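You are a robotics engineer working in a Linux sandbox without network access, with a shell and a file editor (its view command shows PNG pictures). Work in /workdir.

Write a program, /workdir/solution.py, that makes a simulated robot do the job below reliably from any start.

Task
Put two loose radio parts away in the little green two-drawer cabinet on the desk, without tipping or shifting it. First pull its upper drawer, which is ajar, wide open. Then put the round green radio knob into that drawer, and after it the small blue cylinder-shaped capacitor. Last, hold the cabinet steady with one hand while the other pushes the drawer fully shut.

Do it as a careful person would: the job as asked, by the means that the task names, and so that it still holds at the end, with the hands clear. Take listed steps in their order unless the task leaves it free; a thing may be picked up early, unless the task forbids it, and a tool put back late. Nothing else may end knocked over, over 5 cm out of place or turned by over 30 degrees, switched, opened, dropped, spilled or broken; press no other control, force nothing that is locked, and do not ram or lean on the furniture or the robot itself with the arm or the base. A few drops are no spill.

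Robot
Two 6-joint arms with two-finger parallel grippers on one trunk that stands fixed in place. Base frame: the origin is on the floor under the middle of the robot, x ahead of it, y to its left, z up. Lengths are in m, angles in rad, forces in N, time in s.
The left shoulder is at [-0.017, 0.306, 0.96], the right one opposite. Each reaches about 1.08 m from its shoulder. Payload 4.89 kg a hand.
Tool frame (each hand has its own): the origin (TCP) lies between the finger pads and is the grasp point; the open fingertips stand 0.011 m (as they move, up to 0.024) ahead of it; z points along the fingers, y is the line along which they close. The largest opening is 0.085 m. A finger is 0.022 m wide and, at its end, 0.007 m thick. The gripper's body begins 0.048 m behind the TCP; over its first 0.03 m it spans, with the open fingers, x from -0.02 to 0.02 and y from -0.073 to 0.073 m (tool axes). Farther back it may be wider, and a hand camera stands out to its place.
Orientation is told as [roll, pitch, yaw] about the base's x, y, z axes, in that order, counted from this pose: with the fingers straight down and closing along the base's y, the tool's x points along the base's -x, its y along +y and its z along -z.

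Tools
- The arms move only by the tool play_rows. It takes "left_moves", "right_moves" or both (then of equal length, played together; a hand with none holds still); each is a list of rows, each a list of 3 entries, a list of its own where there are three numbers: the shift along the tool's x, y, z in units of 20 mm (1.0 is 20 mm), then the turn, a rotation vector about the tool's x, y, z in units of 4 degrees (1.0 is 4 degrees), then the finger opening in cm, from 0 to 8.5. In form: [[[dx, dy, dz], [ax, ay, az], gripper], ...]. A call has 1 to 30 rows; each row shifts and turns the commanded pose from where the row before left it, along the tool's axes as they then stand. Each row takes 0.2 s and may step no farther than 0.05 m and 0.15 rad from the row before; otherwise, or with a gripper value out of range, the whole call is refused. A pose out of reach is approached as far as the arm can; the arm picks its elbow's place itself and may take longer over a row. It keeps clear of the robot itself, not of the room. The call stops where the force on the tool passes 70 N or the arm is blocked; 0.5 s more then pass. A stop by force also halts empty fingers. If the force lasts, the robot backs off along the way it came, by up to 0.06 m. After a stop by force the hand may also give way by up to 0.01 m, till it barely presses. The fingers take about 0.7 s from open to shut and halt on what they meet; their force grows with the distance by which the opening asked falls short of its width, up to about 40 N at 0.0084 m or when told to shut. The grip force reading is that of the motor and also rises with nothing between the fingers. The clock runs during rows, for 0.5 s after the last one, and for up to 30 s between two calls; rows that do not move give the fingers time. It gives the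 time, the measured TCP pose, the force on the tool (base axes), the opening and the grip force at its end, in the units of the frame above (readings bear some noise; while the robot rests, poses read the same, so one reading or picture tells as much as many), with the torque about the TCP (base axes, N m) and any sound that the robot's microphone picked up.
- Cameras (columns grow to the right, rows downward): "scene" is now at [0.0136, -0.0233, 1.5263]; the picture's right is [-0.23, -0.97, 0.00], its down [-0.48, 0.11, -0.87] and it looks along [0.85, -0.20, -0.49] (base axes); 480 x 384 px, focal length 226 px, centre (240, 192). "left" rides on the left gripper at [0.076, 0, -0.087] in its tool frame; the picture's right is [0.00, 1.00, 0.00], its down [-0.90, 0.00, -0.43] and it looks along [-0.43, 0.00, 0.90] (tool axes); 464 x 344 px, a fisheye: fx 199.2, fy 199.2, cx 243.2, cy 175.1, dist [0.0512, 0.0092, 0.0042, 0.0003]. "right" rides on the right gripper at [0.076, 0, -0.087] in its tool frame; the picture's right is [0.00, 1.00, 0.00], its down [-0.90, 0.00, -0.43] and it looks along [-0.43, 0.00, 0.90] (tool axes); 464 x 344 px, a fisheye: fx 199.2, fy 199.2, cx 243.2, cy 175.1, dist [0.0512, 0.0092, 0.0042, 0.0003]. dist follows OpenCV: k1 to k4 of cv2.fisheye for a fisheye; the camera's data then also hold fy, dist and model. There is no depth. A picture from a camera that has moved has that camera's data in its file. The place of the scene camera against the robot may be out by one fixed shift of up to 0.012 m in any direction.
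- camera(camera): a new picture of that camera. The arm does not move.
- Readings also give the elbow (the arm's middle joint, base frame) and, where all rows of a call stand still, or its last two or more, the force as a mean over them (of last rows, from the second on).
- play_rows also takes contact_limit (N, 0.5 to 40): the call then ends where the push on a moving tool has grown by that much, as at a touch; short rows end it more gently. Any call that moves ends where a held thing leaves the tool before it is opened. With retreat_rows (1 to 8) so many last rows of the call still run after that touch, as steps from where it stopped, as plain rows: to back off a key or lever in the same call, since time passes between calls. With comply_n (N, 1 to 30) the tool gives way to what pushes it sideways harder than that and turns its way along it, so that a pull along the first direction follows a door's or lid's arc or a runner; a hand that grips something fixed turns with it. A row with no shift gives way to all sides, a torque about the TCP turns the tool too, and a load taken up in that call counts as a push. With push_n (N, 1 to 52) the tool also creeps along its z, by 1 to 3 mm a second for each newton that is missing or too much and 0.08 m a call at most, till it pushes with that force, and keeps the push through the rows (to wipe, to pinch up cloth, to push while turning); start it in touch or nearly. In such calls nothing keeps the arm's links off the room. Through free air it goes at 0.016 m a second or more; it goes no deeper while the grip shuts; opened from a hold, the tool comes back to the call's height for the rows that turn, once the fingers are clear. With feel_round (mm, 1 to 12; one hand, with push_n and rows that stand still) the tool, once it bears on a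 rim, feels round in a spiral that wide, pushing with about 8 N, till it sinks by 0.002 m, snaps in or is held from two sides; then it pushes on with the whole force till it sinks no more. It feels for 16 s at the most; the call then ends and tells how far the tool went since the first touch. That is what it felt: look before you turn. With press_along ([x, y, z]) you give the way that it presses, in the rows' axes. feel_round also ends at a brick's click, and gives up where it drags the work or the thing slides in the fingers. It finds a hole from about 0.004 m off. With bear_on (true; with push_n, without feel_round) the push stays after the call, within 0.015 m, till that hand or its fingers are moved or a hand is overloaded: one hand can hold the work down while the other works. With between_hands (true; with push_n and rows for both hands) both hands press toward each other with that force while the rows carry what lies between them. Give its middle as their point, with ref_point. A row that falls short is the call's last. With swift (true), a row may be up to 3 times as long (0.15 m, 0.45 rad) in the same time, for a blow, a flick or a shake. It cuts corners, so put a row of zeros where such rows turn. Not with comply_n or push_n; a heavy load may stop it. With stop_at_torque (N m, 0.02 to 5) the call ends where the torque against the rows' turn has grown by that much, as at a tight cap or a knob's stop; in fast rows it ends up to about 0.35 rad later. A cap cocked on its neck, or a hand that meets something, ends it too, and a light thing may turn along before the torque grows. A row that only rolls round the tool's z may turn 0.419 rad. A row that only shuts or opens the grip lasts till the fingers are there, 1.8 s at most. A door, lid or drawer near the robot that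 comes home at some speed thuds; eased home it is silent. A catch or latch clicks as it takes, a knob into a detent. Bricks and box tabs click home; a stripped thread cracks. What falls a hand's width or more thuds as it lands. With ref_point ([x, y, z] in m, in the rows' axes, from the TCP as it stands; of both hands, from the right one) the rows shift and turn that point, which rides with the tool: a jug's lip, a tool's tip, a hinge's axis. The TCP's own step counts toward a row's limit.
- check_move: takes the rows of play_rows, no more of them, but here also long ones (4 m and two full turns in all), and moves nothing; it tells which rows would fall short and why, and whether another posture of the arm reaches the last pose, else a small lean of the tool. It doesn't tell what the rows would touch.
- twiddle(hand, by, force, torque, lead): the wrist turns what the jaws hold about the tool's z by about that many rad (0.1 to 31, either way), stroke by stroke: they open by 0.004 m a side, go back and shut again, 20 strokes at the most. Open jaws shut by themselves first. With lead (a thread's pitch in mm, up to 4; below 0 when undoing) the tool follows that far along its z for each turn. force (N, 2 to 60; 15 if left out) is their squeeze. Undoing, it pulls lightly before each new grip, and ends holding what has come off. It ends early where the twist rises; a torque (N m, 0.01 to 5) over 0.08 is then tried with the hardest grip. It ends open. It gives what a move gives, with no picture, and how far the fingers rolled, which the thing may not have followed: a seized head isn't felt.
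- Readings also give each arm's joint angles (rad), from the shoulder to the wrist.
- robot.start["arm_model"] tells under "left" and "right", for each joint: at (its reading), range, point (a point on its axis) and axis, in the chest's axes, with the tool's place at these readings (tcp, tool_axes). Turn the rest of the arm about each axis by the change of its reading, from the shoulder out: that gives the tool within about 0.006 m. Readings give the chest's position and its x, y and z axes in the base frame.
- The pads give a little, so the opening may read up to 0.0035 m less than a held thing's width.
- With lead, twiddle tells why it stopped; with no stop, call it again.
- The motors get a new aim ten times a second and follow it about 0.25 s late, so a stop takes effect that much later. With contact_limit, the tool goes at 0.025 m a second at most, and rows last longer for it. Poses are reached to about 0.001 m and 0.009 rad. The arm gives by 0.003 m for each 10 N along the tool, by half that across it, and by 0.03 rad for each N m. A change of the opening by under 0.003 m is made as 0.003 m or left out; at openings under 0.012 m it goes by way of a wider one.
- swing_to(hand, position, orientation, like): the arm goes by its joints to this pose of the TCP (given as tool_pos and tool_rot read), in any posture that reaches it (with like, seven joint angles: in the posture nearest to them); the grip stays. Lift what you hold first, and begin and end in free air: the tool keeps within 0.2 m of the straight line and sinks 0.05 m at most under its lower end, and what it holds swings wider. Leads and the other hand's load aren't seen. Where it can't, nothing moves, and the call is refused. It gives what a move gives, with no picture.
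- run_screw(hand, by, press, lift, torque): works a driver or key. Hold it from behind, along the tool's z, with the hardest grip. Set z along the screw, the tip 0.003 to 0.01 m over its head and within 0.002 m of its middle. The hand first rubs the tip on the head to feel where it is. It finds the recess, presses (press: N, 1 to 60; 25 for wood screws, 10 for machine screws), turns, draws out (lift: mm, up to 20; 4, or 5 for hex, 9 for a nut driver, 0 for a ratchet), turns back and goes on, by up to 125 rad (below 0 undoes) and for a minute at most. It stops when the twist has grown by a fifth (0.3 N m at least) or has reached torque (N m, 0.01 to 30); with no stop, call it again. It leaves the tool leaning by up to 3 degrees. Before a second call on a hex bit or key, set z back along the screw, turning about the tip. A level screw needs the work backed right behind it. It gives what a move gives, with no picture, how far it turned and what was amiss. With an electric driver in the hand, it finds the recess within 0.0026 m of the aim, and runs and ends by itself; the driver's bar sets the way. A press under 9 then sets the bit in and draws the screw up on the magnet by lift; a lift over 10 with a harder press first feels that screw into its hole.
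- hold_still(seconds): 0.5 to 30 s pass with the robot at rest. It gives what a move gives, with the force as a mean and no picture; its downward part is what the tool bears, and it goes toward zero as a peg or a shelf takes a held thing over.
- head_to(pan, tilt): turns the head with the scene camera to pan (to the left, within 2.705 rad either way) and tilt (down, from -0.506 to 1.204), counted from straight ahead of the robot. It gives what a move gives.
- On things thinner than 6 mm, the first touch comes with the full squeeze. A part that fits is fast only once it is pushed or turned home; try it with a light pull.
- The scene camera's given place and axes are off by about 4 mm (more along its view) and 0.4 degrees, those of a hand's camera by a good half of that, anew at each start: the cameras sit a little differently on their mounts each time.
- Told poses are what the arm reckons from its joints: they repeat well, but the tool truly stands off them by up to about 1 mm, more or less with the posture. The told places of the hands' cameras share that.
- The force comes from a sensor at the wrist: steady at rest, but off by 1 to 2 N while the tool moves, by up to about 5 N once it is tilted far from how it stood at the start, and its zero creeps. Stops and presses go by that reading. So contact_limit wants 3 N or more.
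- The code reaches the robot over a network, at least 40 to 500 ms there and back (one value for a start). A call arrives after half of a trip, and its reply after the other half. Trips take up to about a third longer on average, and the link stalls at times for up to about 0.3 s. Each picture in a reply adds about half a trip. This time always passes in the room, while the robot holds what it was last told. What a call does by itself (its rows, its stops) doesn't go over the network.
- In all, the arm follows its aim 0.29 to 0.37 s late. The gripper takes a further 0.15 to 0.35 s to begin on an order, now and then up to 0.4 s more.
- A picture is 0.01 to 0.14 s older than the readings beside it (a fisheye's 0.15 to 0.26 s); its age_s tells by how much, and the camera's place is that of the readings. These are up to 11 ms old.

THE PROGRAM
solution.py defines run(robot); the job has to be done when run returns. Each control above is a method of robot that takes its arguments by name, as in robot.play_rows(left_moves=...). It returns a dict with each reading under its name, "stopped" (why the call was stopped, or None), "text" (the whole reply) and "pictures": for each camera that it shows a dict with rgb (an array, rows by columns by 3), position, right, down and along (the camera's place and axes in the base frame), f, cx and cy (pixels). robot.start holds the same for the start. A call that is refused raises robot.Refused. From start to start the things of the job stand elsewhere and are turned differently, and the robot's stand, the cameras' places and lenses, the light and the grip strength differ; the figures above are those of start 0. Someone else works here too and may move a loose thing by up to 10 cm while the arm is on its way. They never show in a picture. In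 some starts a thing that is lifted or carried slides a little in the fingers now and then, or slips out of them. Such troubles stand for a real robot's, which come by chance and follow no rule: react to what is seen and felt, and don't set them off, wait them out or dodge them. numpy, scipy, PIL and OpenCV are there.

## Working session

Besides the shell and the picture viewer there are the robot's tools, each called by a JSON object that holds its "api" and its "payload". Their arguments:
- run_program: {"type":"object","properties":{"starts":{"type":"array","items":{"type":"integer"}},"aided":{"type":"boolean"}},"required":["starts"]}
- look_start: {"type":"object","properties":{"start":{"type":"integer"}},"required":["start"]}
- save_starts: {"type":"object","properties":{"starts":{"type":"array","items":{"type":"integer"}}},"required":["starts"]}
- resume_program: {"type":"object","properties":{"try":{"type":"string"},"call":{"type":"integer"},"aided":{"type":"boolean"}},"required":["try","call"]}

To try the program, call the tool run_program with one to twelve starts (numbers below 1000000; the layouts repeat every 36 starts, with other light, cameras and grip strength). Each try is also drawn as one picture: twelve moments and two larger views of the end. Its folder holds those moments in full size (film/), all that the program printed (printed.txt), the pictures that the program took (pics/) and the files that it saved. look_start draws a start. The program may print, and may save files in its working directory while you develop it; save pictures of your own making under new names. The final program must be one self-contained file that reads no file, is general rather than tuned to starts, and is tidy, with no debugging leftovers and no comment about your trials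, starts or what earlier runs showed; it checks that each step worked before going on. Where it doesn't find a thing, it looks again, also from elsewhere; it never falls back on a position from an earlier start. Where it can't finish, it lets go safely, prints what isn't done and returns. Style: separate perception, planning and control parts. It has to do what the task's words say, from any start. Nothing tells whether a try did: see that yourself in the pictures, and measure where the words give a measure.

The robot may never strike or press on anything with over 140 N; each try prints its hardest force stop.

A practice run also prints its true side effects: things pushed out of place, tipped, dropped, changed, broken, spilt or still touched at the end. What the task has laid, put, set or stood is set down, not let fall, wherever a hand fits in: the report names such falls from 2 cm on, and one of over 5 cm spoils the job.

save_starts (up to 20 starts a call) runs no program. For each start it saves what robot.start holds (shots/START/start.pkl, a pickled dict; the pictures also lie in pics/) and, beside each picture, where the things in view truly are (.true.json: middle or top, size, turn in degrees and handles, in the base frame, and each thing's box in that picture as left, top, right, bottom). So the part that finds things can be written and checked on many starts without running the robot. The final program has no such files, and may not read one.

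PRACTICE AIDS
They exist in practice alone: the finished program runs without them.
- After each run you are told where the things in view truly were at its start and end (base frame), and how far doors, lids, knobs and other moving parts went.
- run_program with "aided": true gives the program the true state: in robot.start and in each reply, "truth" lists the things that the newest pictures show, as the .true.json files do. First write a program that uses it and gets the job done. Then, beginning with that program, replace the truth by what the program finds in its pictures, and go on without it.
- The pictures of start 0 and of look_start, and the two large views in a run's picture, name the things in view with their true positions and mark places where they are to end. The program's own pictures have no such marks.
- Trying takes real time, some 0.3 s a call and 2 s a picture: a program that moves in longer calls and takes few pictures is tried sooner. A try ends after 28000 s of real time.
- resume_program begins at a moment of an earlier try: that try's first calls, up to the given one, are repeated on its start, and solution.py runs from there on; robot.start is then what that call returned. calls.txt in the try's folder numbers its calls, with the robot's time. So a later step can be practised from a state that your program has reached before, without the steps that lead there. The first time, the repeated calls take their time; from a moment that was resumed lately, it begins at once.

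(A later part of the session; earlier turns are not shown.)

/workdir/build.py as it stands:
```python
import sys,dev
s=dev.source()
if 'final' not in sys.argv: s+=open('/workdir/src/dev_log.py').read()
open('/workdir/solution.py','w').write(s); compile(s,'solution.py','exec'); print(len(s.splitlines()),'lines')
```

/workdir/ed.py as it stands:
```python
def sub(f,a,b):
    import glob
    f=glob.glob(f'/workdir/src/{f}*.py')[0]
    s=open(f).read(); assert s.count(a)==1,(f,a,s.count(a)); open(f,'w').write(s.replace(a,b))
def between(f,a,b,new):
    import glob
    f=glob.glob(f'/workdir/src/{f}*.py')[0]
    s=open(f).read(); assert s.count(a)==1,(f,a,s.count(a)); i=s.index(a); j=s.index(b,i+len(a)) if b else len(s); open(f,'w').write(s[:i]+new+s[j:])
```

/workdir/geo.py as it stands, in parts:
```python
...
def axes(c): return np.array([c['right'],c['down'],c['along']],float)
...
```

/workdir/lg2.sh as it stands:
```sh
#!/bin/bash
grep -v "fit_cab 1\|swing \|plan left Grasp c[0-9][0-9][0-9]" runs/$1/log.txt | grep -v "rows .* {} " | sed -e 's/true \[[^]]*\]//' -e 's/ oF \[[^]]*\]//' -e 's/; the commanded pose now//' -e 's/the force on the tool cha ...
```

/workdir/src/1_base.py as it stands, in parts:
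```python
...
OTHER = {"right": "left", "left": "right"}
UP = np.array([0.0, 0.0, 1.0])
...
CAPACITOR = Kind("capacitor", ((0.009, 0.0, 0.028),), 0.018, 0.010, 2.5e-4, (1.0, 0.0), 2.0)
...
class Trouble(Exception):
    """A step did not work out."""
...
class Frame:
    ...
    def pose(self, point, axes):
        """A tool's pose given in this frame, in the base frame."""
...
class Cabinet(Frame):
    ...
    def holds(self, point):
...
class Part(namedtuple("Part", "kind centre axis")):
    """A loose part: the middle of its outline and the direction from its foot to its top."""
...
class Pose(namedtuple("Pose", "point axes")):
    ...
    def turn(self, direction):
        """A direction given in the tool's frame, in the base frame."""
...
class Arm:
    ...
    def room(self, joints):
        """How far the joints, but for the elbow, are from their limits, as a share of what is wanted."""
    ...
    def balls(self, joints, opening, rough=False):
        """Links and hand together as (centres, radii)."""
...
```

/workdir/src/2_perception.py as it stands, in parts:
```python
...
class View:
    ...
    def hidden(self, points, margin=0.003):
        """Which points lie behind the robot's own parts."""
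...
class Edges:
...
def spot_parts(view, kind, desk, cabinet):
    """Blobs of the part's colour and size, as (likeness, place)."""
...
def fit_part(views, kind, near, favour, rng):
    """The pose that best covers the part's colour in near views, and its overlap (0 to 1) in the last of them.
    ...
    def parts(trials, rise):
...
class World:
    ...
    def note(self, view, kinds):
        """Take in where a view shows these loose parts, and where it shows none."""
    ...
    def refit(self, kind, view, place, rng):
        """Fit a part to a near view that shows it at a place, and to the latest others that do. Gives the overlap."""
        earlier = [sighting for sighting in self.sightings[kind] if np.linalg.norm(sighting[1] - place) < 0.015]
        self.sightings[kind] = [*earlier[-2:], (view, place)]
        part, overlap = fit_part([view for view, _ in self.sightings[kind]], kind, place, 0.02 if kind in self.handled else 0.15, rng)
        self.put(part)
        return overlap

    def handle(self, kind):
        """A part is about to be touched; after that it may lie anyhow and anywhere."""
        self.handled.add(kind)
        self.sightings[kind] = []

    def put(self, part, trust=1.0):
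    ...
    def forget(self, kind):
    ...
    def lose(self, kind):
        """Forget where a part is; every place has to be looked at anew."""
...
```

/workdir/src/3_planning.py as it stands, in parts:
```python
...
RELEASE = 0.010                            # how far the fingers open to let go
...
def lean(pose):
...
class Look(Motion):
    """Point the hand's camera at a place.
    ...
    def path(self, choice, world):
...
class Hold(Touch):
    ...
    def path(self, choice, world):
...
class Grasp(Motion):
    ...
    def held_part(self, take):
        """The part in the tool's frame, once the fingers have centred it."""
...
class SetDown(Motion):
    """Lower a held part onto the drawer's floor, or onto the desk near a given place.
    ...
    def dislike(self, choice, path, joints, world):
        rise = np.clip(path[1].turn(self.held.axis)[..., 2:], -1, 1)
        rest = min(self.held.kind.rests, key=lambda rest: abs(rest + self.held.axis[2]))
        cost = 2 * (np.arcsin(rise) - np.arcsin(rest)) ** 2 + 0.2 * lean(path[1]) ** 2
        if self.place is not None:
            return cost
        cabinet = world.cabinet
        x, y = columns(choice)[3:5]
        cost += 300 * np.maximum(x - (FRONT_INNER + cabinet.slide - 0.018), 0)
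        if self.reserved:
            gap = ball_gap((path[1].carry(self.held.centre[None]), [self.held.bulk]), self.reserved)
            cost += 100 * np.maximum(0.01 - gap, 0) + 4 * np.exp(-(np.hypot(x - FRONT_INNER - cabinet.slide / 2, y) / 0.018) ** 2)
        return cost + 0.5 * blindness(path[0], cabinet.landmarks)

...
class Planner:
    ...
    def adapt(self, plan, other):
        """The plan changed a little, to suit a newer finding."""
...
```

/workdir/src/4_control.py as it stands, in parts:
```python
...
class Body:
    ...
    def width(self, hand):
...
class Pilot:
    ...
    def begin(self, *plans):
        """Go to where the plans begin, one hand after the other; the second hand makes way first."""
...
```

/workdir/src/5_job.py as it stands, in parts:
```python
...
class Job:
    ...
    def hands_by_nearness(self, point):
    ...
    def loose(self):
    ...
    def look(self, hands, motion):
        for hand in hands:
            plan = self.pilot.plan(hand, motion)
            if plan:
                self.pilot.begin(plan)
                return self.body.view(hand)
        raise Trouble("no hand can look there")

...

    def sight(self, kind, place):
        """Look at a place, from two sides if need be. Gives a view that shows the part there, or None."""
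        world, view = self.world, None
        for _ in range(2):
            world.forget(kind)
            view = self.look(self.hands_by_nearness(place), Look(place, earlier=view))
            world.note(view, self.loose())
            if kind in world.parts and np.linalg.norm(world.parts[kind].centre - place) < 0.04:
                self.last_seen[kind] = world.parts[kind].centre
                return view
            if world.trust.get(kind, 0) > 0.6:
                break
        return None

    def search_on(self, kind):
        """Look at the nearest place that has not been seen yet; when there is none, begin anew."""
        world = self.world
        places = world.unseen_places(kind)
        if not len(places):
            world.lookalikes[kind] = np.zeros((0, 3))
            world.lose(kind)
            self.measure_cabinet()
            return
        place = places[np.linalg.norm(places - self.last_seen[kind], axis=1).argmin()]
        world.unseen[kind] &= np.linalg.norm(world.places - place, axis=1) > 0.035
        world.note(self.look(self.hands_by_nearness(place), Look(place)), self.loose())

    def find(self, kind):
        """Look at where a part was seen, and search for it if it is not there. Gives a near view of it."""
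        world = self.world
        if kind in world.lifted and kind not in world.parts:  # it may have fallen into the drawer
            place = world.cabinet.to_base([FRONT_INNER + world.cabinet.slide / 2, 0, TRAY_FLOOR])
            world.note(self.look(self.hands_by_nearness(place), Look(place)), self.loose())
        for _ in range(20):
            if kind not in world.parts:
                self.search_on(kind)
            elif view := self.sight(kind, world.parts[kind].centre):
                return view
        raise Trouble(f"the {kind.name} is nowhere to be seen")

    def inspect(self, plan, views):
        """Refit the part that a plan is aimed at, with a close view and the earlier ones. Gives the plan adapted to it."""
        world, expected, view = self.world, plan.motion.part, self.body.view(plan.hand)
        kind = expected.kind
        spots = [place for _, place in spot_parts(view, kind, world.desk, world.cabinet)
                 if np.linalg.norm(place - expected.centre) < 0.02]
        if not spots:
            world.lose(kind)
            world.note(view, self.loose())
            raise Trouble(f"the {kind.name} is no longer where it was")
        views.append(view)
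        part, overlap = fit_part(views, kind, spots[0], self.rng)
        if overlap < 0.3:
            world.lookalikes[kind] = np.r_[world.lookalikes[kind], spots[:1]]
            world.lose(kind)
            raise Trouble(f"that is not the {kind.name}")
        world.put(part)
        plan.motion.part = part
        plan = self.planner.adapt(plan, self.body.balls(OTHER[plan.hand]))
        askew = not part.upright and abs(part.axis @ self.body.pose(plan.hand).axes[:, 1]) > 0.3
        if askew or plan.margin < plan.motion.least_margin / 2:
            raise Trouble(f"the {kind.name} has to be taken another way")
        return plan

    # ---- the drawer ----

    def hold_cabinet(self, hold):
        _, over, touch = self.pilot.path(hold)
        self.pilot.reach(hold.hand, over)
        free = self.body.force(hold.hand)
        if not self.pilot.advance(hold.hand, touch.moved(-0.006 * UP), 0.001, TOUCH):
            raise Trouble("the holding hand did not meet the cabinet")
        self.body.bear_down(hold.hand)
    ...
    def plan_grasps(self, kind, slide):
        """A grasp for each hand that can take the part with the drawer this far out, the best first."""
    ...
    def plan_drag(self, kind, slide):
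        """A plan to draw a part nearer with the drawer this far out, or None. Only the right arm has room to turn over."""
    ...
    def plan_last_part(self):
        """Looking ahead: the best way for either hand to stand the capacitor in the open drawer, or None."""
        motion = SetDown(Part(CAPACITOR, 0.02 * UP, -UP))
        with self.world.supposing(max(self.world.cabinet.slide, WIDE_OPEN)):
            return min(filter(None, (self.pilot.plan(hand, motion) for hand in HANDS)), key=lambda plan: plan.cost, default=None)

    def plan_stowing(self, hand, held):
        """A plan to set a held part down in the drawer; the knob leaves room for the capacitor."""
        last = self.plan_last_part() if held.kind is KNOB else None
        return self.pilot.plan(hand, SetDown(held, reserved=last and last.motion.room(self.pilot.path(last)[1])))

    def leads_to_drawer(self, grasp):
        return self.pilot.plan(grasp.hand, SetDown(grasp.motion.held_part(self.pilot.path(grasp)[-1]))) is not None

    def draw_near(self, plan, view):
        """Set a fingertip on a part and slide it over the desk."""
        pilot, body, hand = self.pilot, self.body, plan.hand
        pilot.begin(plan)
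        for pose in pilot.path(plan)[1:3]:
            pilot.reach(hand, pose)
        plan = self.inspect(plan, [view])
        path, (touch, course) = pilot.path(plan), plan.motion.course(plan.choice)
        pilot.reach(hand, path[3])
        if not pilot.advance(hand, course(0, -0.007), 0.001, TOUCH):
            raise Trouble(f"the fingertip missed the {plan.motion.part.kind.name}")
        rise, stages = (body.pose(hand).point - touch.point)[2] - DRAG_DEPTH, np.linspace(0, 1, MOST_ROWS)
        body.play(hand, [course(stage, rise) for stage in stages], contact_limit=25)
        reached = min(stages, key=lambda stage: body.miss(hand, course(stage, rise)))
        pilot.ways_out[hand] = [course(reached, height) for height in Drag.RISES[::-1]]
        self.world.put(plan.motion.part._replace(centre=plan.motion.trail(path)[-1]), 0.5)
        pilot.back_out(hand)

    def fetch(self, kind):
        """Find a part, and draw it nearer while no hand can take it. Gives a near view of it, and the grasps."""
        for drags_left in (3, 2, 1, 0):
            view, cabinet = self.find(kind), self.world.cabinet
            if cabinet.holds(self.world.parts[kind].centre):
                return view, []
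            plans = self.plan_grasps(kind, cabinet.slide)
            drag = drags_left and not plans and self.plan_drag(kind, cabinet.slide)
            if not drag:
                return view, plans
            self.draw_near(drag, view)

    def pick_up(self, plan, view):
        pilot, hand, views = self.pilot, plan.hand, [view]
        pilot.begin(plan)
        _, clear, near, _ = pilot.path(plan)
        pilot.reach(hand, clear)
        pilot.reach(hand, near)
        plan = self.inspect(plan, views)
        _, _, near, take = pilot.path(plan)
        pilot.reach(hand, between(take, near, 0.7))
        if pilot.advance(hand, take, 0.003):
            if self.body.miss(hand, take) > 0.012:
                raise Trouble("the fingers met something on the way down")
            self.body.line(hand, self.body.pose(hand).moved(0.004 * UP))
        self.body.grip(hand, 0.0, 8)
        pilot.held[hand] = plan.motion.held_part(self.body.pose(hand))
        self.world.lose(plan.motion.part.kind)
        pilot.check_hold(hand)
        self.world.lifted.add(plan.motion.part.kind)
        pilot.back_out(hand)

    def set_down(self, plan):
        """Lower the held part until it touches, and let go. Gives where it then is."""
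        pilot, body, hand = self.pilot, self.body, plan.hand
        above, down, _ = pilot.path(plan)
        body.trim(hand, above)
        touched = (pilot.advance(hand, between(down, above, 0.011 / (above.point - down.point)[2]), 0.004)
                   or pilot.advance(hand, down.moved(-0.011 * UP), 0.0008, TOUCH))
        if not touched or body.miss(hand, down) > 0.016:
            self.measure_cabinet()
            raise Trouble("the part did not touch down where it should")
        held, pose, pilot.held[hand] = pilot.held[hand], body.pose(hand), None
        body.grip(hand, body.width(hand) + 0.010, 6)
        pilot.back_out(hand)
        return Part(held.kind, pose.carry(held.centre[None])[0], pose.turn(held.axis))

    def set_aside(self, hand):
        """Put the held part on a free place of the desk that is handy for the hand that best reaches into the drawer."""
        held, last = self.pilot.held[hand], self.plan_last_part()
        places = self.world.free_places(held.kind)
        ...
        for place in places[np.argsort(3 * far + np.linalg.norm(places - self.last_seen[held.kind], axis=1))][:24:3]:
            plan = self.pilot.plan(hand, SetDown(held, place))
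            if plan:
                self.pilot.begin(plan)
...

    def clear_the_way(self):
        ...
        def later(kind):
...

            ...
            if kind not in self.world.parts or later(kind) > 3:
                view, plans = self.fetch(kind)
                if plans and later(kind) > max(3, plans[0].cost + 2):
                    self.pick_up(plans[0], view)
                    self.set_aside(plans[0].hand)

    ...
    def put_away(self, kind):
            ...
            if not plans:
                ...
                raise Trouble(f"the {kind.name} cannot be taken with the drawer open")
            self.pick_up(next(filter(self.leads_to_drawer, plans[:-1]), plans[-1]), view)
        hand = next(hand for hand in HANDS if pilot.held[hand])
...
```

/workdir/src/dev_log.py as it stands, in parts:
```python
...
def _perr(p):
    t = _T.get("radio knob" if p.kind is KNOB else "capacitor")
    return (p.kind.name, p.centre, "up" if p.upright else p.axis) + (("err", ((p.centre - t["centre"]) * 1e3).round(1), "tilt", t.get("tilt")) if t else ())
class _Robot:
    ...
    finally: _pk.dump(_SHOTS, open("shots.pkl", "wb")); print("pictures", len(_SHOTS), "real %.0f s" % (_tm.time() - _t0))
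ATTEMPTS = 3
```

```bash
cd /workdir; cat > e3.py <<'EOF'
from ed import *
between(3,'        rise = np.clip(path[1].turn(self.held.axis)','        if self.place is not None:','''        rests = np.array(self.held.kind.rests)
        tilts = np.arcsin(np.clip(path[1].turn(self.held.axis)[..., 2:], -1, 1)) - np.arcsin(rests)
        cost = (2 * tilts ** 2 + 0.8 * (rests != rests[0])).min(-1) + 0.2 * lean(path[1]) ** 2
''')
sub(5,'if kind in world.lifted and kind not in world.parts:','if kind in world.handled and kind not in world.parts:')
between(5,'    def sight(self, kind, place):','    def search_on','''    def sight(self, kind, place):
        """Look at a place, from two sides if need be. Gives whether the part is there."""
        world, view = self.world, None
        for _ in range(2):
            world.forget(kind)
            view = self.look(self.hands_by_nearness(place), Look(place, earlier=view))
            world.note(view, self.loose())
            if kind in world.parts and np.linalg.norm(world.parts[kind].centre - place) < 0.04:
                self.last_seen[kind] = world.parts[kind].centre
                world.refit(kind, view, self.last_seen[kind], self.rng)
                return True
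            if world.trust.get(kind, 0) > 0.6:
                break
        return False

''')
sub(5,'''search for it if it is not there. Gives a near view of it."""''','''search for it if it is not there."""''')
sub(5,'''            elif view := self.sight(kind, world.parts[kind].centre):
                return view''','''            elif self.sight(kind, world.parts[kind].centre):
                return''')
between(5,'    def inspect(self, plan, views):','    # ---- the drawer','''    def inspect(self, plan):
        """Take a last, close look at the part that a plan is about to touch. Gives the plan adapted to it."""
        world, expected, view = self.world, plan.motion.part, self.body.view(plan.hand)
        kind = expected.kind
        spots = [place for _, place in spot_parts(view, kind, world.desk, world.cabinet)
                 if np.linalg.norm(place - expected.centre) < 0.02]
        if spots:
            if world.refit(kind, view, spots[0], self.rng) < 0.3:
                world.lookalikes[kind] = np.r_[world.lookalikes[kind], spots[:1]]
                world.lose(kind)
                raise Trouble(f"that is not the {kind.name}")
        elif not view.hidden(expected.centre[None])[0]:
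            world.lose(kind)
            world.note(view, self.loose())
            raise Trouble(f"the {kind.name} is no longer where it was")
        part = plan.motion.part = world.parts[kind]
        plan = self.planner.adapt(plan, self.body.balls(OTHER[plan.hand]))
        askew = isinstance(plan.motion, Grasp) and part.lying and abs(part.axis @ self.body.pose(plan.hand).axes[:, 1]) > 0.3
        if askew or plan.margin < plan.motion.least_margin / 2:
            raise Trouble(f"the {kind.name} has to be taken another way")
        world.handle(kind)
        return plan

''')
sub(5,'motion = SetDown(Part(CAPACITOR, 0.02 * UP, -UP))','motion = SetDown(Part(CAPACITOR, 0.02 * UP, -UP), CAPACITOR.grip_width)')
sub(5,'''        return self.pilot.plan(hand, SetDown(held, reserved=last and last.motion.room(self.pilot.path(last)[1])))''',
'''        reserved = last and last.motion.room(self.pilot.path(last)[1])
        return self.pilot.plan(hand, SetDown(held, self.body.width(hand), reserved=reserved))''')
sub(5,'''        return self.pilot.plan(grasp.hand, SetDown(grasp.motion.held_part(self.pilot.path(grasp)[-1]))) is not None''',
'''        held = grasp.motion.held_part(self.pilot.path(grasp)[-1])
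        return self.pilot.plan(grasp.hand, SetDown(held, held.kind.grip_width)) is not None''')
sub(5,'SetDown(held, place))','SetDown(held, self.body.width(hand), place))')
sub(5,'body.width(hand) + 0.010, 6)','body.width(hand) + RELEASE, 6)')
sub(5,'def draw_near(self, plan, view):','def draw_near(self, plan):')
sub(5,'plan = self.inspect(plan, [view])','plan = self.inspect(plan)')
between(5,'    def fetch(self, kind):','        pilot.begin(plan)\n        _, clear','''    def fetch(self, kind):
        """Find a part, and draw it nearer while no hand can take it. Gives the grasps, the best first."""
        for drags_left in (3, 2, 1, 0):
            self.find(kind)
            cabinet = self.world.cabinet
            if cabinet.holds(self.world.parts[kind].centre):
                return []
            plans = self.plan_grasps(kind, cabinet.slide)
            drag = drags_left and not plans and self.plan_drag(kind, cabinet.slide)
            if not drag:
                return plans
            self.draw_near(drag)

    def pick_up(self, plan):
        pilot, hand = self.pilot, plan.hand
''')
sub(5,'plan = self.inspect(plan, views)','plan = self.inspect(plan)')
sub(5,'''        self.world.lifted.add(plan.motion.part.kind)
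''','')
sub(5,'''                view, plans = self.fetch(kind)
                if plans and later''','''                plans = self.fetch(kind)
                if plans and later''')
sub(5,'self.pick_up(plans[0], view)','self.pick_up(plans[0])')
sub(5,'''            view, plans = self.fetch(kind)
            if world''','''            plans = self.fetch(kind)
            if world''')
sub(5,'plans[-1]), view)','plans[-1]))')
EOF
python e3.py
sed -i 's/"up" if p.upright else p.axis/"up" if p.axis[2] > .99 else p.axis/; s/^ATTEMPTS = 3/ATTEMPTS = 5/' src/dev_log.py
grep -n "view" src/5_job.py | sed -n 1,60p; python build.py
```

```text
11:    views = [body.view(camera, picture) for camera, picture in body.robot.start["pictures"].items()]
13:        desk = find_desk(views, rng)
14:        place = spot_cabinet(views, desk) if desk else None
19:            views.append(body.view("scene"))
49:                return self.body.view(hand)
53:        """Look at the cabinet from above with the hand turned in several ways, and fit it to all those views."""
54:        world, views = self.world, []
56:            view = self.look([self.scout], Look(world.cabinet.middle, spin))
57:            found, agreement = locate_cabinet(view, world.cabinet, mount_spread, self.rng)
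60:            views = [*views, view] if found.offset_from(world.cabinet) < 0.025 else [view]
62:            if len(views) >= len(spins):
63:                found, mount, agreement = fit_cabinet(views[-len(spins):], found, mount_spread)
68:                    views = [view.remounted(mount) for view in views]
69:                    for view in views:
70:                        world.note(view, self.loose())
71:                    return views
76:        before, view = self.world.cabinet, self.body.view(hand)
77:        start = before if hand == self.scout else settle_cabinet(view, before, self.rng)
78:        found, _, agreement = fit_cabinet([view], start)
94:        world, view = self.world, None
97:            view = self.look(self.hands_by_nearness(place), Look(place, earlier=view))
98:            world.note(view, self.loose())
101:                world.refit(kind, view, self.last_seen[kind], self.rng)
135:        world, expected, view = self.world, plan.motion.part, self.body.view(plan.hand)
137:        spots = [place for _, place in spot_parts(view, kind, world.desk, world.cabinet)
140:            if world.refit(kind, view, spots[0], self.rng) < 0.3:
144:        elif not view.hidden(expected.centre[None])[0]:
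146:            world.note(view, self.loose())
350:        views = self.measure_cabinet((-1.9, 0.0, 1.9), LOOSE_MOUNT)
351:        self.world.desk = align_desk(views, self.world.desk, self.world.cabinet, self.rng)
2097 lines
```

```bash
cd /workdir; cat > e4.py <<'EOF'
from ed import *
between(2,'        earlier = [sighting for sighting','    def handle(','''        earlier = [sighting for sighting in self.sightings[kind][-2:] if np.linalg.norm(sighting[1] - place) < 0.015]
        self.sightings[kind] = [*earlier, (view, place)]
        favour = 0.02 if kind in self.handled else 0.15
        part, overlap = fit_part([view for view, _ in self.sightings[kind]], kind, place, favour, rng)
        if earlier and overlap < 0.65:  # it has been moved a little in between
            self.sightings[kind] = []
            return self.refit(kind, view, place, rng)
        self.put(part)
        return overlap

''')
EOF
python e4.py; python build.py; export OMP_NUM_THREADS=1 OPENBLAS_NUM_THREADS=1; cat t_drag.py; timeout 300 python t_drag.py 22 2>&1 | tail
```

```text
2101 lines
import t_plan as T,sys,numpy as np,time
S=T.S
from built import *
def worst(p,W,P):
    a=P.arms['right']; h=gripper(p.motion.opening); o=[]
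    for i,pose in enumerate(p.motion.path(p.choice,W)):
        B=W.desk.to_local(pose.carry(h.centres)); d=np.array([box_distance(B,KEEP_OUT[k:k+1])-h.radii for k in range(len(KEEP_OUT))])
        k,b=np.unravel_index(d.argmin(),d.shape); o.append((round(d.min()*1e3,1),i,int(k),h.centres[b].round(3)))
    return min(o,key=lambda x:x[0])
if __name__=='__main__':
  for s in map(int,sys.argv[1:]):
    W,P,rest=T.setup(s); a=P.arms['right']
    for over in (True,):
        for o in Touch.OPENINGS:
            t=time.time(); p=P.plan('right',Drag(o,W.parts[S.KNOB],a,over),rest['left'])
            pa=p.motion.path(p.choice,W); j=a.inverse(pa[4],over)[0]; e=p.motion.trail(pa)[-1]
            print(s,'over' if over else 'norm',p.motion.opening,T.D(p),p.choice.round(3),j.round(2),W.desk.to_local(e)[:2].round(2),'r%.2f'%np.linalg.norm(e-a.base),'%.0fs'%(time.time()-t),worst(p,W,P),flush=True)
22 over 0.0 r c13.1 m0.5 50d reach0.5,joint0.8,furnL0.9 [-0.223  1.235 -2.424  0.005  0.956  0.109  0.185  0.887] [-2.74 -1.64  0.1   3.54  1.13 -0.55] [0.32 0.02] r0.89 20s (np.float64(15.8), 4, 6, array([-0.008,  0.026, -0.027]))
22 over 0.06 r c10.3 m0.5 51d reach0.5,joint0.9,furnL1.0 [-0.283  1.31   0.885  0.001  0.903  0.148  0.162  0.974] [-2.74 -1.64  0.11  3.48  1.07  2.4 ] [0.28 0.04] r0.86 21s (np.float64(17.3), 0, 2, array([-0.013, -0.031, -0.038]))
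```

{"api": "run_program", "payload": {"starts": [11,22,31,26], "aided": true}}

```text
start 11: the program ran to its end; ended at 770 s after 276 calls; force stops 0; side effects: none; picture: runs/028_start11/film.png
truly, at the start (base frame, m): upper card file drawer middle [0.659, -0.387, 0.869], slid to 0.025 (shut 0.0, open 0.116); inside of the upper card file drawer top [0.668, -0.378, 0.846], turned -48.0 degrees; capacitor middle [0.73, -0.15, 0.755], turned -90.0 degrees; card file middle [0.694, -0.355, 0.835], turned -48.0 degrees
truly, at the end (base frame, m): upper card file drawer middle [0.678, -0.37, 0.869], slid to 0.0 (shut 0.0, open 0.116); card file middle [0.695, -0.355, 0.835], turned -48.0 degrees
truly, parts that move: upper card file drawer slides from 0 (shut) to 116 (open) mm: 25 at the start, -0 to 111.9 on the way, 0 at the end; lower card file drawer slides from 0 (shut) to 116 (open) mm: 0 at the start, 0 to 0 on the way, 0 at the end; desk light switch turns from 0 (shut) to 44 (open) degrees: 44 at the start, 44 to 44 on the way, 44 at the end; adding machine minus key slides from 0 (shut) to 3 (open) mm: -0 at the start, -0 to -0 on the way, -0 at the end; adding machine plus key slides from 0 (shut) to 3 (open) mm: -0 at the start, -0 to -0 on the way, -0 at the end; adding machine total key slides from 0 (shut) to 3 (open) mm: -0 at the start, -0 to -0 on the way, -0 at the end; adding machine nine key slides from 0 (shut) to 3 (open) mm: -0 at the start, -0 to -0 on the way, -0 at the end; adding machine six key slides from 0 (shut) to 3 (open) mm: -0 at the start, -0 to -0 on the way, -0 at the end
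Trying again: the capacitor is not in the fingers.
Done: both parts are in the drawer, and it is shut.
pictures 30 real 1338 s

start 22: the program ran to its end; ended at 791 s after 317 calls; force stops 0; side effects: none; picture: runs/028_start22/film.png
truly, at the start (base frame, m): upper card file drawer middle [0.745, -0.393, 0.869], slid to 0.025 (shut 0.0, open 0.116); inside of the upper card file drawer top [0.757, -0.389, 0.846], turned -72.0 degrees; capacitor middle [0.73, -0.15, 0.755], turned -90.0 degrees; card file middle [0.79, -0.379, 0.835], turned -72.0 degrees
truly, at the end (base frame, m): upper card file drawer middle [0.769, -0.386, 0.869], slid to 0.0 (shut 0.0, open 0.116); card file middle [0.79, -0.379, 0.835], turned -72.0 degrees
truly, parts that move: upper card file drawer slides from 0 (shut) to 116 (open) mm: 25 at the start, -0 to 113.1 on the way, 0 at the end; lower card file drawer slides from 0 (shut) to 116 (open) mm: 0 at the start, 0 to 0 on the way, 0 at the end; desk light switch turns from 0 (shut) to 44 (open) degrees: 44 at the start, 44 to 44 on the way, 44 at the end; adding machine total key slides from 0 (shut) to 3 (open) mm: -0 at the start, -0 to -0 on the way, -0 at the end; adding machine minus key slides from 0 (shut) to 3 (open) mm: -0 at the start, -0 to -0 on the way, -0 at the end; adding machine plus key slides from 0 (shut) to 3 (open) mm: -0 at the start, -0 to -0 on the way, -0 at the end; adding machine six key slides from 0 (shut) to 3 (open) mm: -0 at the start, -0 to -0 on the way, -0 at the end; adding machine nine key slides from 0 (shut) to 3 (open) mm: -0 at the start, -0 to -0 on the way, -0 at the end
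Trying again: the knob is no longer where it was.
Trying again: the fingertip missed the knob.
Done: both parts are in the drawer, and it is shut.
pictures 27 real 1383 s

start 31: the program ran to its end; ended at 706 s after 245 calls; force stops 0; side effects: none; picture: runs/028_start31/film.png
truly, at the start (base frame, m): upper card file drawer middle [0.846, -0.369, 0.869], slid to 0.025 (shut 0.0, open 0.116); radio knob middle [1.04, -0.214, 0.743], turned -22.0 degrees; capacitor middle [0.73, -0.15, 0.755], turned -90.0 degrees; card file middle [0.799, -0.371, 0.835], turned 93.0 degrees
truly, at the end (base frame, m): radio knob middle [0.827, -0.379, 0.857], turned -75.0 degrees; capacitor middle [0.852, -0.343, 0.861], turned 25.0 degrees; card file middle [0.799, -0.371, 0.835], turned 92.0 degrees
truly, parts that move: upper card file drawer slides from 0 (shut) to 116 (open) mm: 25 at the start, 0 to 112.5 on the way, 0 at the end; desk light switch turns from 0 (shut) to 44 (open) degrees: 44 at the start, 44 to 44 on the way, 44 at the end; adding machine total key slides from 0 (shut) to 3 (open) mm: -0 at the start, -0 to -0 on the way, -0 at the end; adding machine minus key slides from 0 (shut) to 3 (open) mm: -0 at the start, -0 to -0 on the way, -0 at the end; adding machine plus key slides from 0 (shut) to 3 (open) mm: -0 at the start, -0 to -0 on the way, -0 at the end; adding machine six key slides from 0 (shut) to 3 (open) mm: -0 at the start, -0 to -0 on the way, -0 at the end; adding machine nine key slides from 0 (shut) to 3 (open) mm: -0 at the start, -0 to -0 on the way, -0 at the end; adding machine eight key slides from 0 (shut) to 3 (open) mm: -0 at the start, -0 to -0 on the way, -0 at the end
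Trying again: the knob is no longer where it was.
Trying again: the knob is not in the fingers.
Done: both parts are in the drawer, and it is shut.
pictures 26 real 1298 s

start 26: the program ran to its end; ended at 327 s after 102 calls; force stops 0; side effects: none; picture: runs/028_start26/film.png
truly, at the start (base frame, m): upper card file drawer middle [0.721, -0.289, 0.869], slid to 0.025 (shut 0.0, open 0.116); capacitor middle [0.78, -0.15, 0.755], turned -90.0 degrees; card file middle [0.719, -0.336, 0.835], turned 178.0 degrees
truly, at the end (base frame, m): upper card file drawer middle [0.72, -0.314, 0.869], slid to 0.0 (shut 0.0, open 0.116); radio knob middle [0.724, -0.334, 0.857], turned 29.0 degrees; inside of the upper card file drawer top [0.719, -0.327, 0.846], turned 178.0 degrees; capacitor middle [0.717, -0.3, 0.861], turned 59.0 degrees; card file middle [0.719, -0.336, 0.835], turned 178.0 degrees
truly, parts that move: upper card file drawer slides from 0 (shut) to 116 (open) mm: 25 at the start, -0 to 107.4 on the way, 0 at the end; lower card file drawer slides from 0 (shut) to 116 (open) mm: 0 at the start, 0 to 0 on the way, 0 at the end; desk light switch turns from 0 (shut) to 44 (open) degrees: 44 at the start, 44 to 44 on the way, 44 at the end; adding machine total key slides from 0 (shut) to 3 (open) mm: -0 at the start, -0 to -0 on the way, -0 at the end; adding machine minus key slides from 0 (shut) to 3 (open) mm: -0 at the start, -0 to -0 on the way, -0 at the end; adding machine plus key slides from 0 (shut) to 3 (open) mm: -0 at the start, -0 to -0 on the way, -0 at the end; adding machine three key slides from 0 (shut) to 3 (open) mm: -0 at the start, -0 to -0 on the way, -0 at the end; adding machine six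 key slides from 0 (shut) to 3 (open) mm: -0 at the start, -0 to -0 on the way, -0 at the end
Done: both parts are in the drawer, and it is shut.
pictures 20 real 549 s
```

```bash
cd /workdir; ./lg2.sh 028_start22 | grep -n "" | sed -n '1,400p' | grep -v "fit_cab\|picture\|plan .* Look" | awk -F: '$1<260' | cut -c1-200 | head -120
```

```text
1: 0.0 desk [ 0.5838 -0.248 0.735 ] 0.004521658881532593
2: 0.0 >> measure_cabinet (real 2)
10: 19.5 put 0.63 knob [ 1.0785 -0.252 0.7435] up err [-1.5 -1. 0.5] tilt 0
11: 19.5 put 0.58 capacitor [ 0.7293 -0.1514 0.749 ] up err [-0.7 -1.4 -6. ] tilt 0
12: 19.5 put 0.67 capacitor [ 0.7271 -0.1502 0.749 ] up err [-2.9 -0.2 -6. ] tilt 0
13: 19.5 plan right Grasp c111.5 m-3.10 [ 0.85 -0.197 -0.458 -0. -0.002 0.714 0.082]
14: 19.5 plan right Grasp c114.4 m-2.88 [-2.499 0.003 0.455 0.006 0.02 0.667 0.147]
15: 19.5 >> find knob (real 46)
16: 19.5 >> sight knob (real 46)
19: 31.2 put 0.90 knob [ 1.0768 -0.2504 0.7435] up err [-3.2 0.6 0.5] tilt 0
20: 31.2 fit_part 1 0.76 knob [ 1.0795 -0.2507 0.7435] up err [-0.5 0.3 0.5] tilt 0
21: 31.2 put 1.00 knob [ 1.0795 -0.2507 0.7435] up err [-0.5 0.3 0.5] tilt 0
22: 31.2 plan right Grasp c113.0 m-3.11 [ 0.775 -0.154 -0.476 -0.001 -0.003 0.985 0.08 ]
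23: 31.2 plan right Grasp c116.7 m-3.11 [-2.396 0.105 0.491 -0.002 0.01 0.54 0.102]
24: 31.2 plan right Drag c106.3 m-2.94 [ 0.347 0.502 -0.143 0.005 0.253 0.028 0.601 -0.326]
25: 31.2 plan right Drag c91.4 m-2.21 [ 0.632 0.41 -2.599 0.005 0.896 -0.026 0.03 -0.657]
26: 31.2 plan right Drag c12.6 m0.48 [-0.21 1.23 -2.406 0.004 0.908 0.149 0.144 0.973]
27: 31.2 plan right Drag c10.1 m0.51 [-0.285 1.309 0.885 0.001 0.999 0.15 0.185 0.987]
28: 31.2 >> draw_near (real 130)
29: 106.1 rows right 10 cl6.0} [0.9904, -0.214, 0.9241] F [-0.12, 1.87, -0.47] w 0.0603 knob [1.08, -0.251, 0.743]
30: 112.8 rows right 8 cl6.0} [1.0444, -0.2412, 0.8426] F [-0.34, 1.71, -0.72] w 0.0603 knob [1.08, -0.251, 0.743]
31: 117.9 >> inspect (real 236)
33: 117.9 !! inspect the knob is no longer where it was
34: 117.9 !! draw_near the knob is no longer where it was
35: 123.7 >> find knob (real 244)
36: 123.7 >> search_on knob (real 244)
39: 169.4 put 0.89 knob [ 1.0773 -0.2535 0.7435] up err [-2.7 -2.5 0.5] tilt 0
40: 169.4 put 0.75 capacitor [ 0.725 -0.1481 0.749 ] up err [-5. 1.9 -6. ] tilt 0
41: 169.4 >> sight knob (real 302)
44: 174.3 put 0.91 knob [ 1.0763 -0.2516 0.7435] up err [-3.7 -0.6 0.5] tilt 0
45: 174.3 fit_part 2 0.82 knob [ 1.08 -0.251 0.7435] up err [0. 0. 0.5] tilt 0
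46: 174.3 put 1.00 knob [ 1.08 -0.251 0.7435] up err [0. 0. 0.5] tilt 0
47: 174.3 plan right Grasp c114.2 m-3.03 [-2.435 0.106 0.455 0.007 0.006 0.499 0.22 ]
48: 174.3 plan right Grasp c115.4 m-3.14 [-2.448 0.04 0.494 -0.001 0.017 0.506 0.141]
49: 174.3 plan right Drag c108.4 m-3.09 [ 0.303 0.535 -0.423 0.001 0.818 0.008 0.033 -0.792]
50: 174.3 plan right Drag c97.8 m-2.34 [ 0.626 0.432 -2.778 0.005 0.453 -0.028 0.845 0.29 ]
51: 174.3 plan right Drag c11.6 m0.43 [-0.203 1.245 -2.399 0.001 0.999 0.141 0.17 0.969]
52: 174.3 plan right Drag c11.6 m0.52 [-0.214 1.315 2.057 0.002 0.997 0.15 0.187 0.979]
53: 174.3 >> draw_near (real 364)
54: 250.0 rows right 10 cl6.0} [0.9915, -0.1937, 0.9232] F [-0.41, 1.79, -0.69] w 0.0603 knob [1.08, -0.251, 0.743]
55: 256.7 rows right 3 cl6.0} [0.9919, -0.1926, 0.9232] F [-0.64, 1.83, -0.44] w 0.0603 knob [1.08, -0.251, 0.743]
56: 258.0 rows right 7 cl6.0} [1.0461, -0.2187, 0.8434] F [-0.57, 2.12, -0.9] w 0.0603 knob [1.08, -0.251, 0.743]
57: 263.0 >> inspect (real 482)
59: 263.0 fit_part 3 0.84 knob [ 1.0783 -0.251 0.7435] up err [-1.7 0. 0.5] tilt 0
60: 263.0 put 1.00 knob [ 1.0783 -0.251 0.7435] up err [-1.7 0. 0.5] tilt 0
61: 263.0 adapt right Drag c11.3 m0.53 [-0.224 1.313 2.086 0.001 0.996 0.15 0.182 0.972]
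62: 263.0 rows right 5 cl6.0} [1.0619, -0.234, 0.8095] F [-0.61, 1.99, -1.0] w 0.0599 knob [1.08, -0.251, 0.743]
63: 267.1 rows right 28 cl3.5} [1.0688, -0.2425, 0.788] F [-1.08, 1.21, 1.86] w 0.0607 knob [1.083, -0.251, 0.743]
64: 273.4 !! draw_near the fingertip missed the knob
65: 281.6 plan right Grasp c113.4 m-3.09 [-2.331 0.154 0.479 -0.003 0.006 0.459 0.151]
66: 281.6 plan right Grasp c111.0 m-2.87 [ 0.676 -0.017 -0.455 -0.005 -0.02 0.516 0.156]
67: 281.6 >> find knob (real 513)
68: 281.6 >> sight knob (real 513)
71: 329.3 put 0.90 knob [ 1.0786 -0.2529 0.7435] up err [-2.4 -1.9 0.5] tilt 0
72: 329.3 put 0.81 capacitor [ 0.7257 -0.1486 0.749 ] up err [-4.3 1.4 -6. ] tilt 0
73: 329.3 fit_part 1 0.81 knob [ 1.0812 -0.2512 0.7435] up err [ 0.2 -0.2 0.5] tilt 0
74: 329.3 put 1.00 knob [ 1.0812 -0.2512 0.7435] up err [ 0.2 -0.2 0.5] tilt 0
75: 329.3 plan right Grasp c114.2 m-3.10 [-2.318 0.194 0.462 0.003 0.002 0.801 0.212]
76: 329.3 plan right Grasp c115.8 m-2.98 [-2.494 0.013 0.468 0.005 0.02 0.783 0.198]
77: 329.3 plan right Drag c108.5 m-3.07 [ 0.321 0.526 -0.23 0.002 0.475 0.017 0.776 -0.163]
78: 329.3 plan right Drag c102.6 m-2.54 [ 0.593 0.437 -2.677 0.002 0.984 -0.02 0.174 -0.449]
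79: 329.3 plan right Drag c11.9 m0.43 [-0.204 1.249 -2.418 0.001 0.999 0.125 0.138 0.906]
80: 329.3 plan right Drag c18.1 m0.38 [-0.125 1.284 2.937 0.002 0.126 0.08 0.181 0.847]
81: 329.3 >> draw_near (real 620)
82: 402.6 rows right 9 cl6.0} [0.9901, -0.2091, 0.9051] F [-0.62, 2.11, -0.88] w 0.0 knob [1.081, -0.251, 0.743]
83: 409.2 rows right 7 cl6.0} [1.0386, -0.2297, 0.8231] F [-0.56, 1.83, -1.28] w 0.0 knob [1.081, -0.251, 0.743]
84: 414.2 >> inspect (real 726)
86: 414.2 fit_part 2 0.92 knob [ 1.0796 -0.252 0.7435] up err [-1.4 -1. 0.5] tilt 0
87: 414.2 put 1.00 knob [ 1.0796 -0.252 0.7435] up err [-1.4 -1. 0.5] tilt 0
88: 414.2 adapt right Drag c11.6 m0.45 [-0.204 1.24 -2.399 0.001 0.982 0.13 0.152 0.921]
89: 414.2 rows right 4 cl6.0} [1.0533, -0.2432, 0.7879] F [-0.94, 1.79, -0.95] w 0.0 knob [1.081, -0.251, 0.743]
90: 418.2 rows right 27 cl3.5} [1.0582, -0.246, 0.771] F [-0.5, 1.7, -0.2] w 0.0 stopped in row 23 (right hand): TOUCH knob [1.082, -0.251, 0.743]
91: 423.3 rows right 30 cl25} [0.8814, -0.2081, 0.7756] F [1.5, 0.7, 8.3] w 0.0 knob [0.893, -0.219, 0.743]
92: 431.7 put 0.50 knob [ 0.8869 -0.2162 0.7435] up err [-6.1 2.8 0.5] tilt 1
93: 438.8 >> find knob (real 771)
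94: 438.8 >> sight knob (real 771)
97: 482.4 put 0.94 knob [ 0.8898 -0.2189 0.7435] up err [-3.2 0.1 0.5] tilt 0
98: 482.4 put 0.82 capacitor [ 0.7266 -0.1508 0.749 ] up err [-3.4 -0.8 -6. ] tilt 0
99: 482.4 fit_part 1 0.85 knob [ 0.8922 -0.2185 0.7435] up err [-0.8 0.5 0.5] tilt 0
100: 482.4 put 1.00 knob [ 0.8922 -0.2185 0.7435] up err [-0.8 0.5 0.5] tilt 0
101: 482.4 plan right Grasp c1.0 m1.56 [ 2.324 -0. 0.767 -0. -0. 0.023 0.052]
102: 482.4 plan left Grasp c0.5 m1.83 [-0.642 -0. -0.655 -0. 0. 1. 0.111]
103: 482.4 plan right Grasp c0.9 m1.25 [2.222 0. 0.728 0. 0. 0.91 0.141]
104: 482.4 plan left Grasp c0.6 m1.88 [-0.685 -0. -0.659 -0. -0. 0.825 0.107]
105: 482.4 plan right Grasp c0.1 m2.20 [ 0.814 0. 0.014 -0. 0. 1. 0.08 ]
106: 482.4 plan left Grasp c0.1 m2.70 [-0.274 -0. -0.072 -0. 0. 0.82 0.05 ]
107: 482.4 >> pull_drawer (real 848)
108: 482.4 plan left Hold c0.3 m2.13 [ 3.142 -0.797 -0.323 -0.001 -0.016 0.637]
109: 482.4 plan right Pull c0.3 m1.40 [-1.569 -0.166 -0.06 0. 0.18 0.007 0.48 ]
110: 482.4 plan right Hold c0.0 m5.00 [ 2.205 -0.001 0. -0.025 -0. 0.226]
111: 482.4 plan left Pull c0.5 m1.48 [ 1.576 0.243 -0.612 -0.002 0.181 0.007 0.321]
112: 482.4 plan left Pull c1.0 m1.21 [-1.494 -0.422 0.714 0. 0.181 0.008 0.809]
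113: 482.4 plan right Hold c0.1 m1.54 [ 2.017 0.08 -0.1 -0.017 -0. 0.154]
114: 482.4 >> ready_pair (real 855)
115: 512.5 >> confirm_cabinet (real 894)
117: 512.5 >> hold_cabinet (real 895)
118: 512.5 rows right 4 cl6.0} [0.8144, -0.3766, 0.9664] F [0.31, 0.42, 0.1] w 0.0 
119: 514.9 rows right 14 cl3.5} [0.8146, -0.3756, 0.96] F [-0.2, 0.7, 0.2] w 0.0 stopped in row 11 (right hand): TOUCH 
120: 517.7 rows right 10 {'push_n': 22.0, 'bear_on': True} [0.8144, -0.3756, 0.9601] F [-2.68, -0.16, 19.2] w 0.0 
121: 520.3 >> confirm_cabinet (real 909)
123: 520.3 rows left 4 cl6.0} [0.6411, -0.3849, 0.9798] F [2.0, 0.69, 0.75] w 0.0451 
124: 523.7 rows left 3 cl6.0} [0.6397, -0.3847, 0.9815] F [2.02, 0.92, 0.6] w 0.0451 
125: 525.1 rows left 6 cl6.0} [0.6707, -0.413, 0.9276] F [2.0, 0.53, 0.78] w 0.0451 
126: 528.9 rows left 30 cl22} [0.5856, -0.4397, 0.9273] F [4.5, 0.8, 2.6] w 0.0455 
127: 535.6 rows left 4 cl22} [0.58, -0.4411, 0.9277] F [4.01, 1.11, 0.78] w 0.0455 
128: 542.5 >> measure_cabinet (real 951)
134: 559.7 >> find knob (real 978)
135: 559.7 >> sight knob (real 978)
138: 565.1 put 0.94 knob [ 0.89 -0.2193 0.7435] up err [-3. -0.3 0.5] tilt 0
139: 565.1 put 0.89 capacitor [ 0.7272 -0.1514 0.749 ] up err [-2.8 -1.4 -6. ] tilt 0
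140: 565.1 fit_part 2 0.79 knob [ 0.8928 -0.2187 0.7435] up err [-0.2 0.3 0.5] tilt 0
141: 565.1 put 1.00 knob [ 0.8928 -0.2187 0.7435] up err [-0.2 0.3 0.5] tilt 0
142: 565.1 plan right Grasp c0.9 m1.31 [-0.915 -0. -0.73 0. 0. 0.626 0.145]
143: 565.1 plan left Grasp c0.6 m1.77 [-0.657 0. -0.655 0. -0. 1. 0.103]
144: 565.1 plan right SetDown c0.7 m1.63 [ 0.839 0.053 -0.264 0.143 0.007 0.609]
145: 565.1 >> pick_up (real 990)
146: 574.2 rows right 7 cl6.0} [0.848, -0.1597, 0.8968] F [1.79, 1.33, 0.99] w 0.0544 
147: 579.1 rows right 7 cl6.0} [0.8739, -0.1941, 0.8117] F [1.94, 0.91, 0.81] w 0.0544 
148: 584.0 >> inspect (real 1015)
150: 584.0 fit_part 3 0.91 knob [ 0.893 -0.2186 0.7435] up err [-0. 0.4 0.5] tilt 0
```

View /workdir/runs/028_start22/film.png

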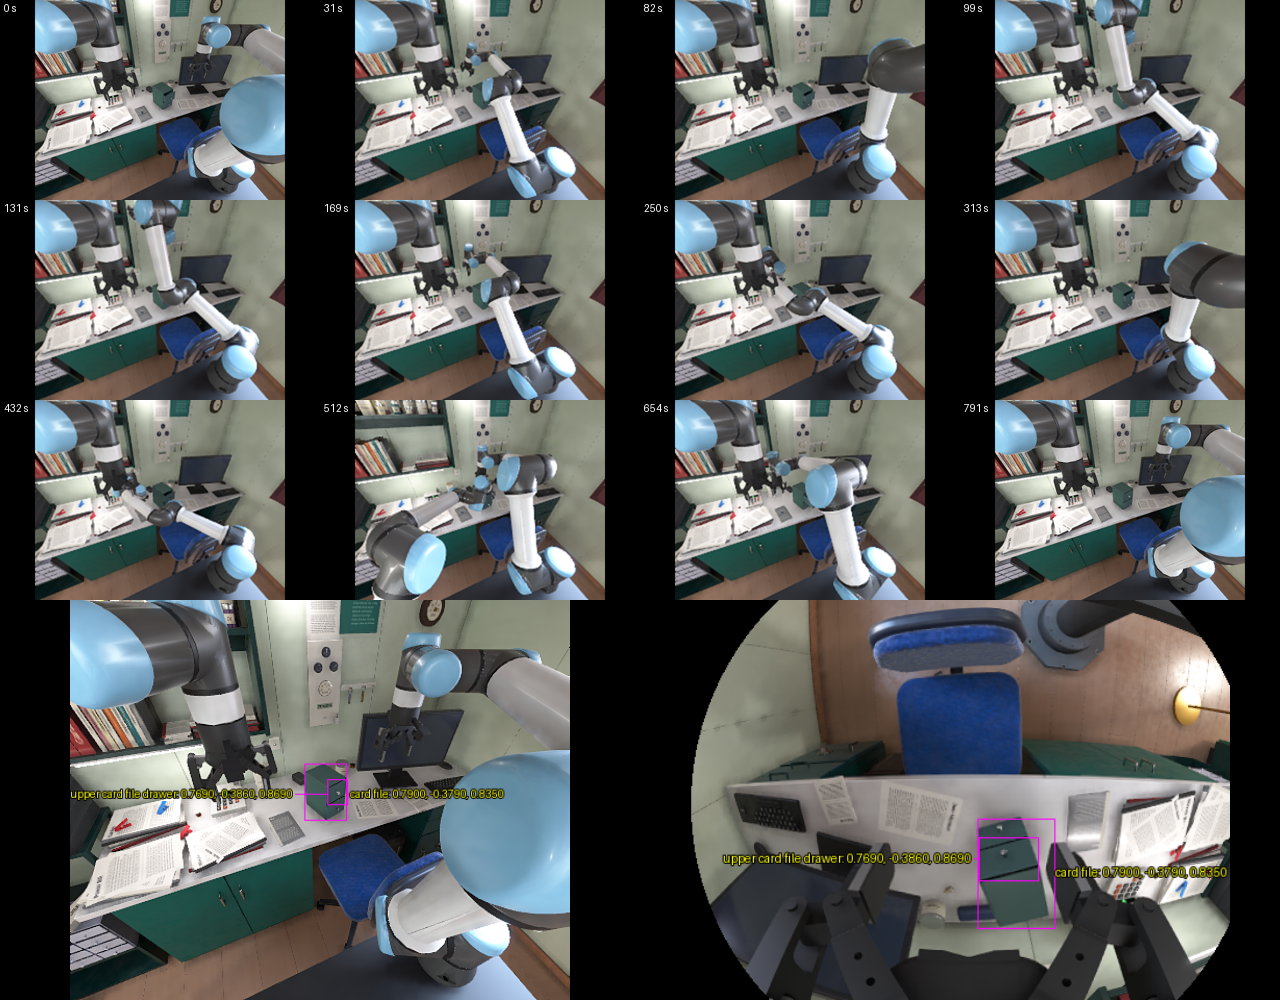

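```bash
cd /workdir; grep -n "picture" runs/028_start22/log.txt | head -12; grep -B1 -A2 "no longer" runs/028_start31/log.txt | cut -c1-200; cat t_mix.py; export OMP_NUM_THREADS=1; python t_mix.py 028_start22:4 028_start22:7 028_start22:9 028_start31:4
```

```text
5:   6.5   picture 0 right
12:  13.4   picture 1 right
17:  19.5   picture 2 right
32:  31.2   picture 3 right
79: 117.9   picture 4 right
118: 169.4   picture 5 right
124: 174.3   picture 6 right
172: 263.0   picture 7 right
221: 329.3   picture 8 right
269: 414.2   picture 9 right
315: 482.4   picture 10 right
338: 512.5   picture 11 right
 137.4   picture 4 right
 137.4 !! inspect the knob is no longer where it was
 137.4 !! draw_near the knob is no longer where it was
 137.4      rows right 8 {} [0.9857, -0.1906, 0.9052] F [-1.4, 2.7, 1.4] oF [0.2, -0.1, 0.5] w 0.0  
 140.5      rows right 10 {} [0.9319, -0.1848, 1.0109] F [-1.0, 2.7, 1.2] oF [0.6, -0.1, -0.1] w 0.0  
import sys,pickle,cv2,numpy as np
ims=[];C={}
for a in sys.argv[1:]:
    r,i=a.split(':'); C.setdefault(r,pickle.load(open(f'runs/{r}/shots.pkl','rb')))
    ims.append(cv2.putText(cv2.resize(np.array(C[r][int(i)]['pic']['rgb'],np.uint8),(464,344)),a,(5,20),0,0.6,(255,255,0),2))
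while len(ims)%3: ims.append(ims[0]*0)
cv2.imwrite('v/a.png',np.vstack([np.hstack(ims[i:i+3]) for i in range(0,len(ims),3)])[...,::-1])
```

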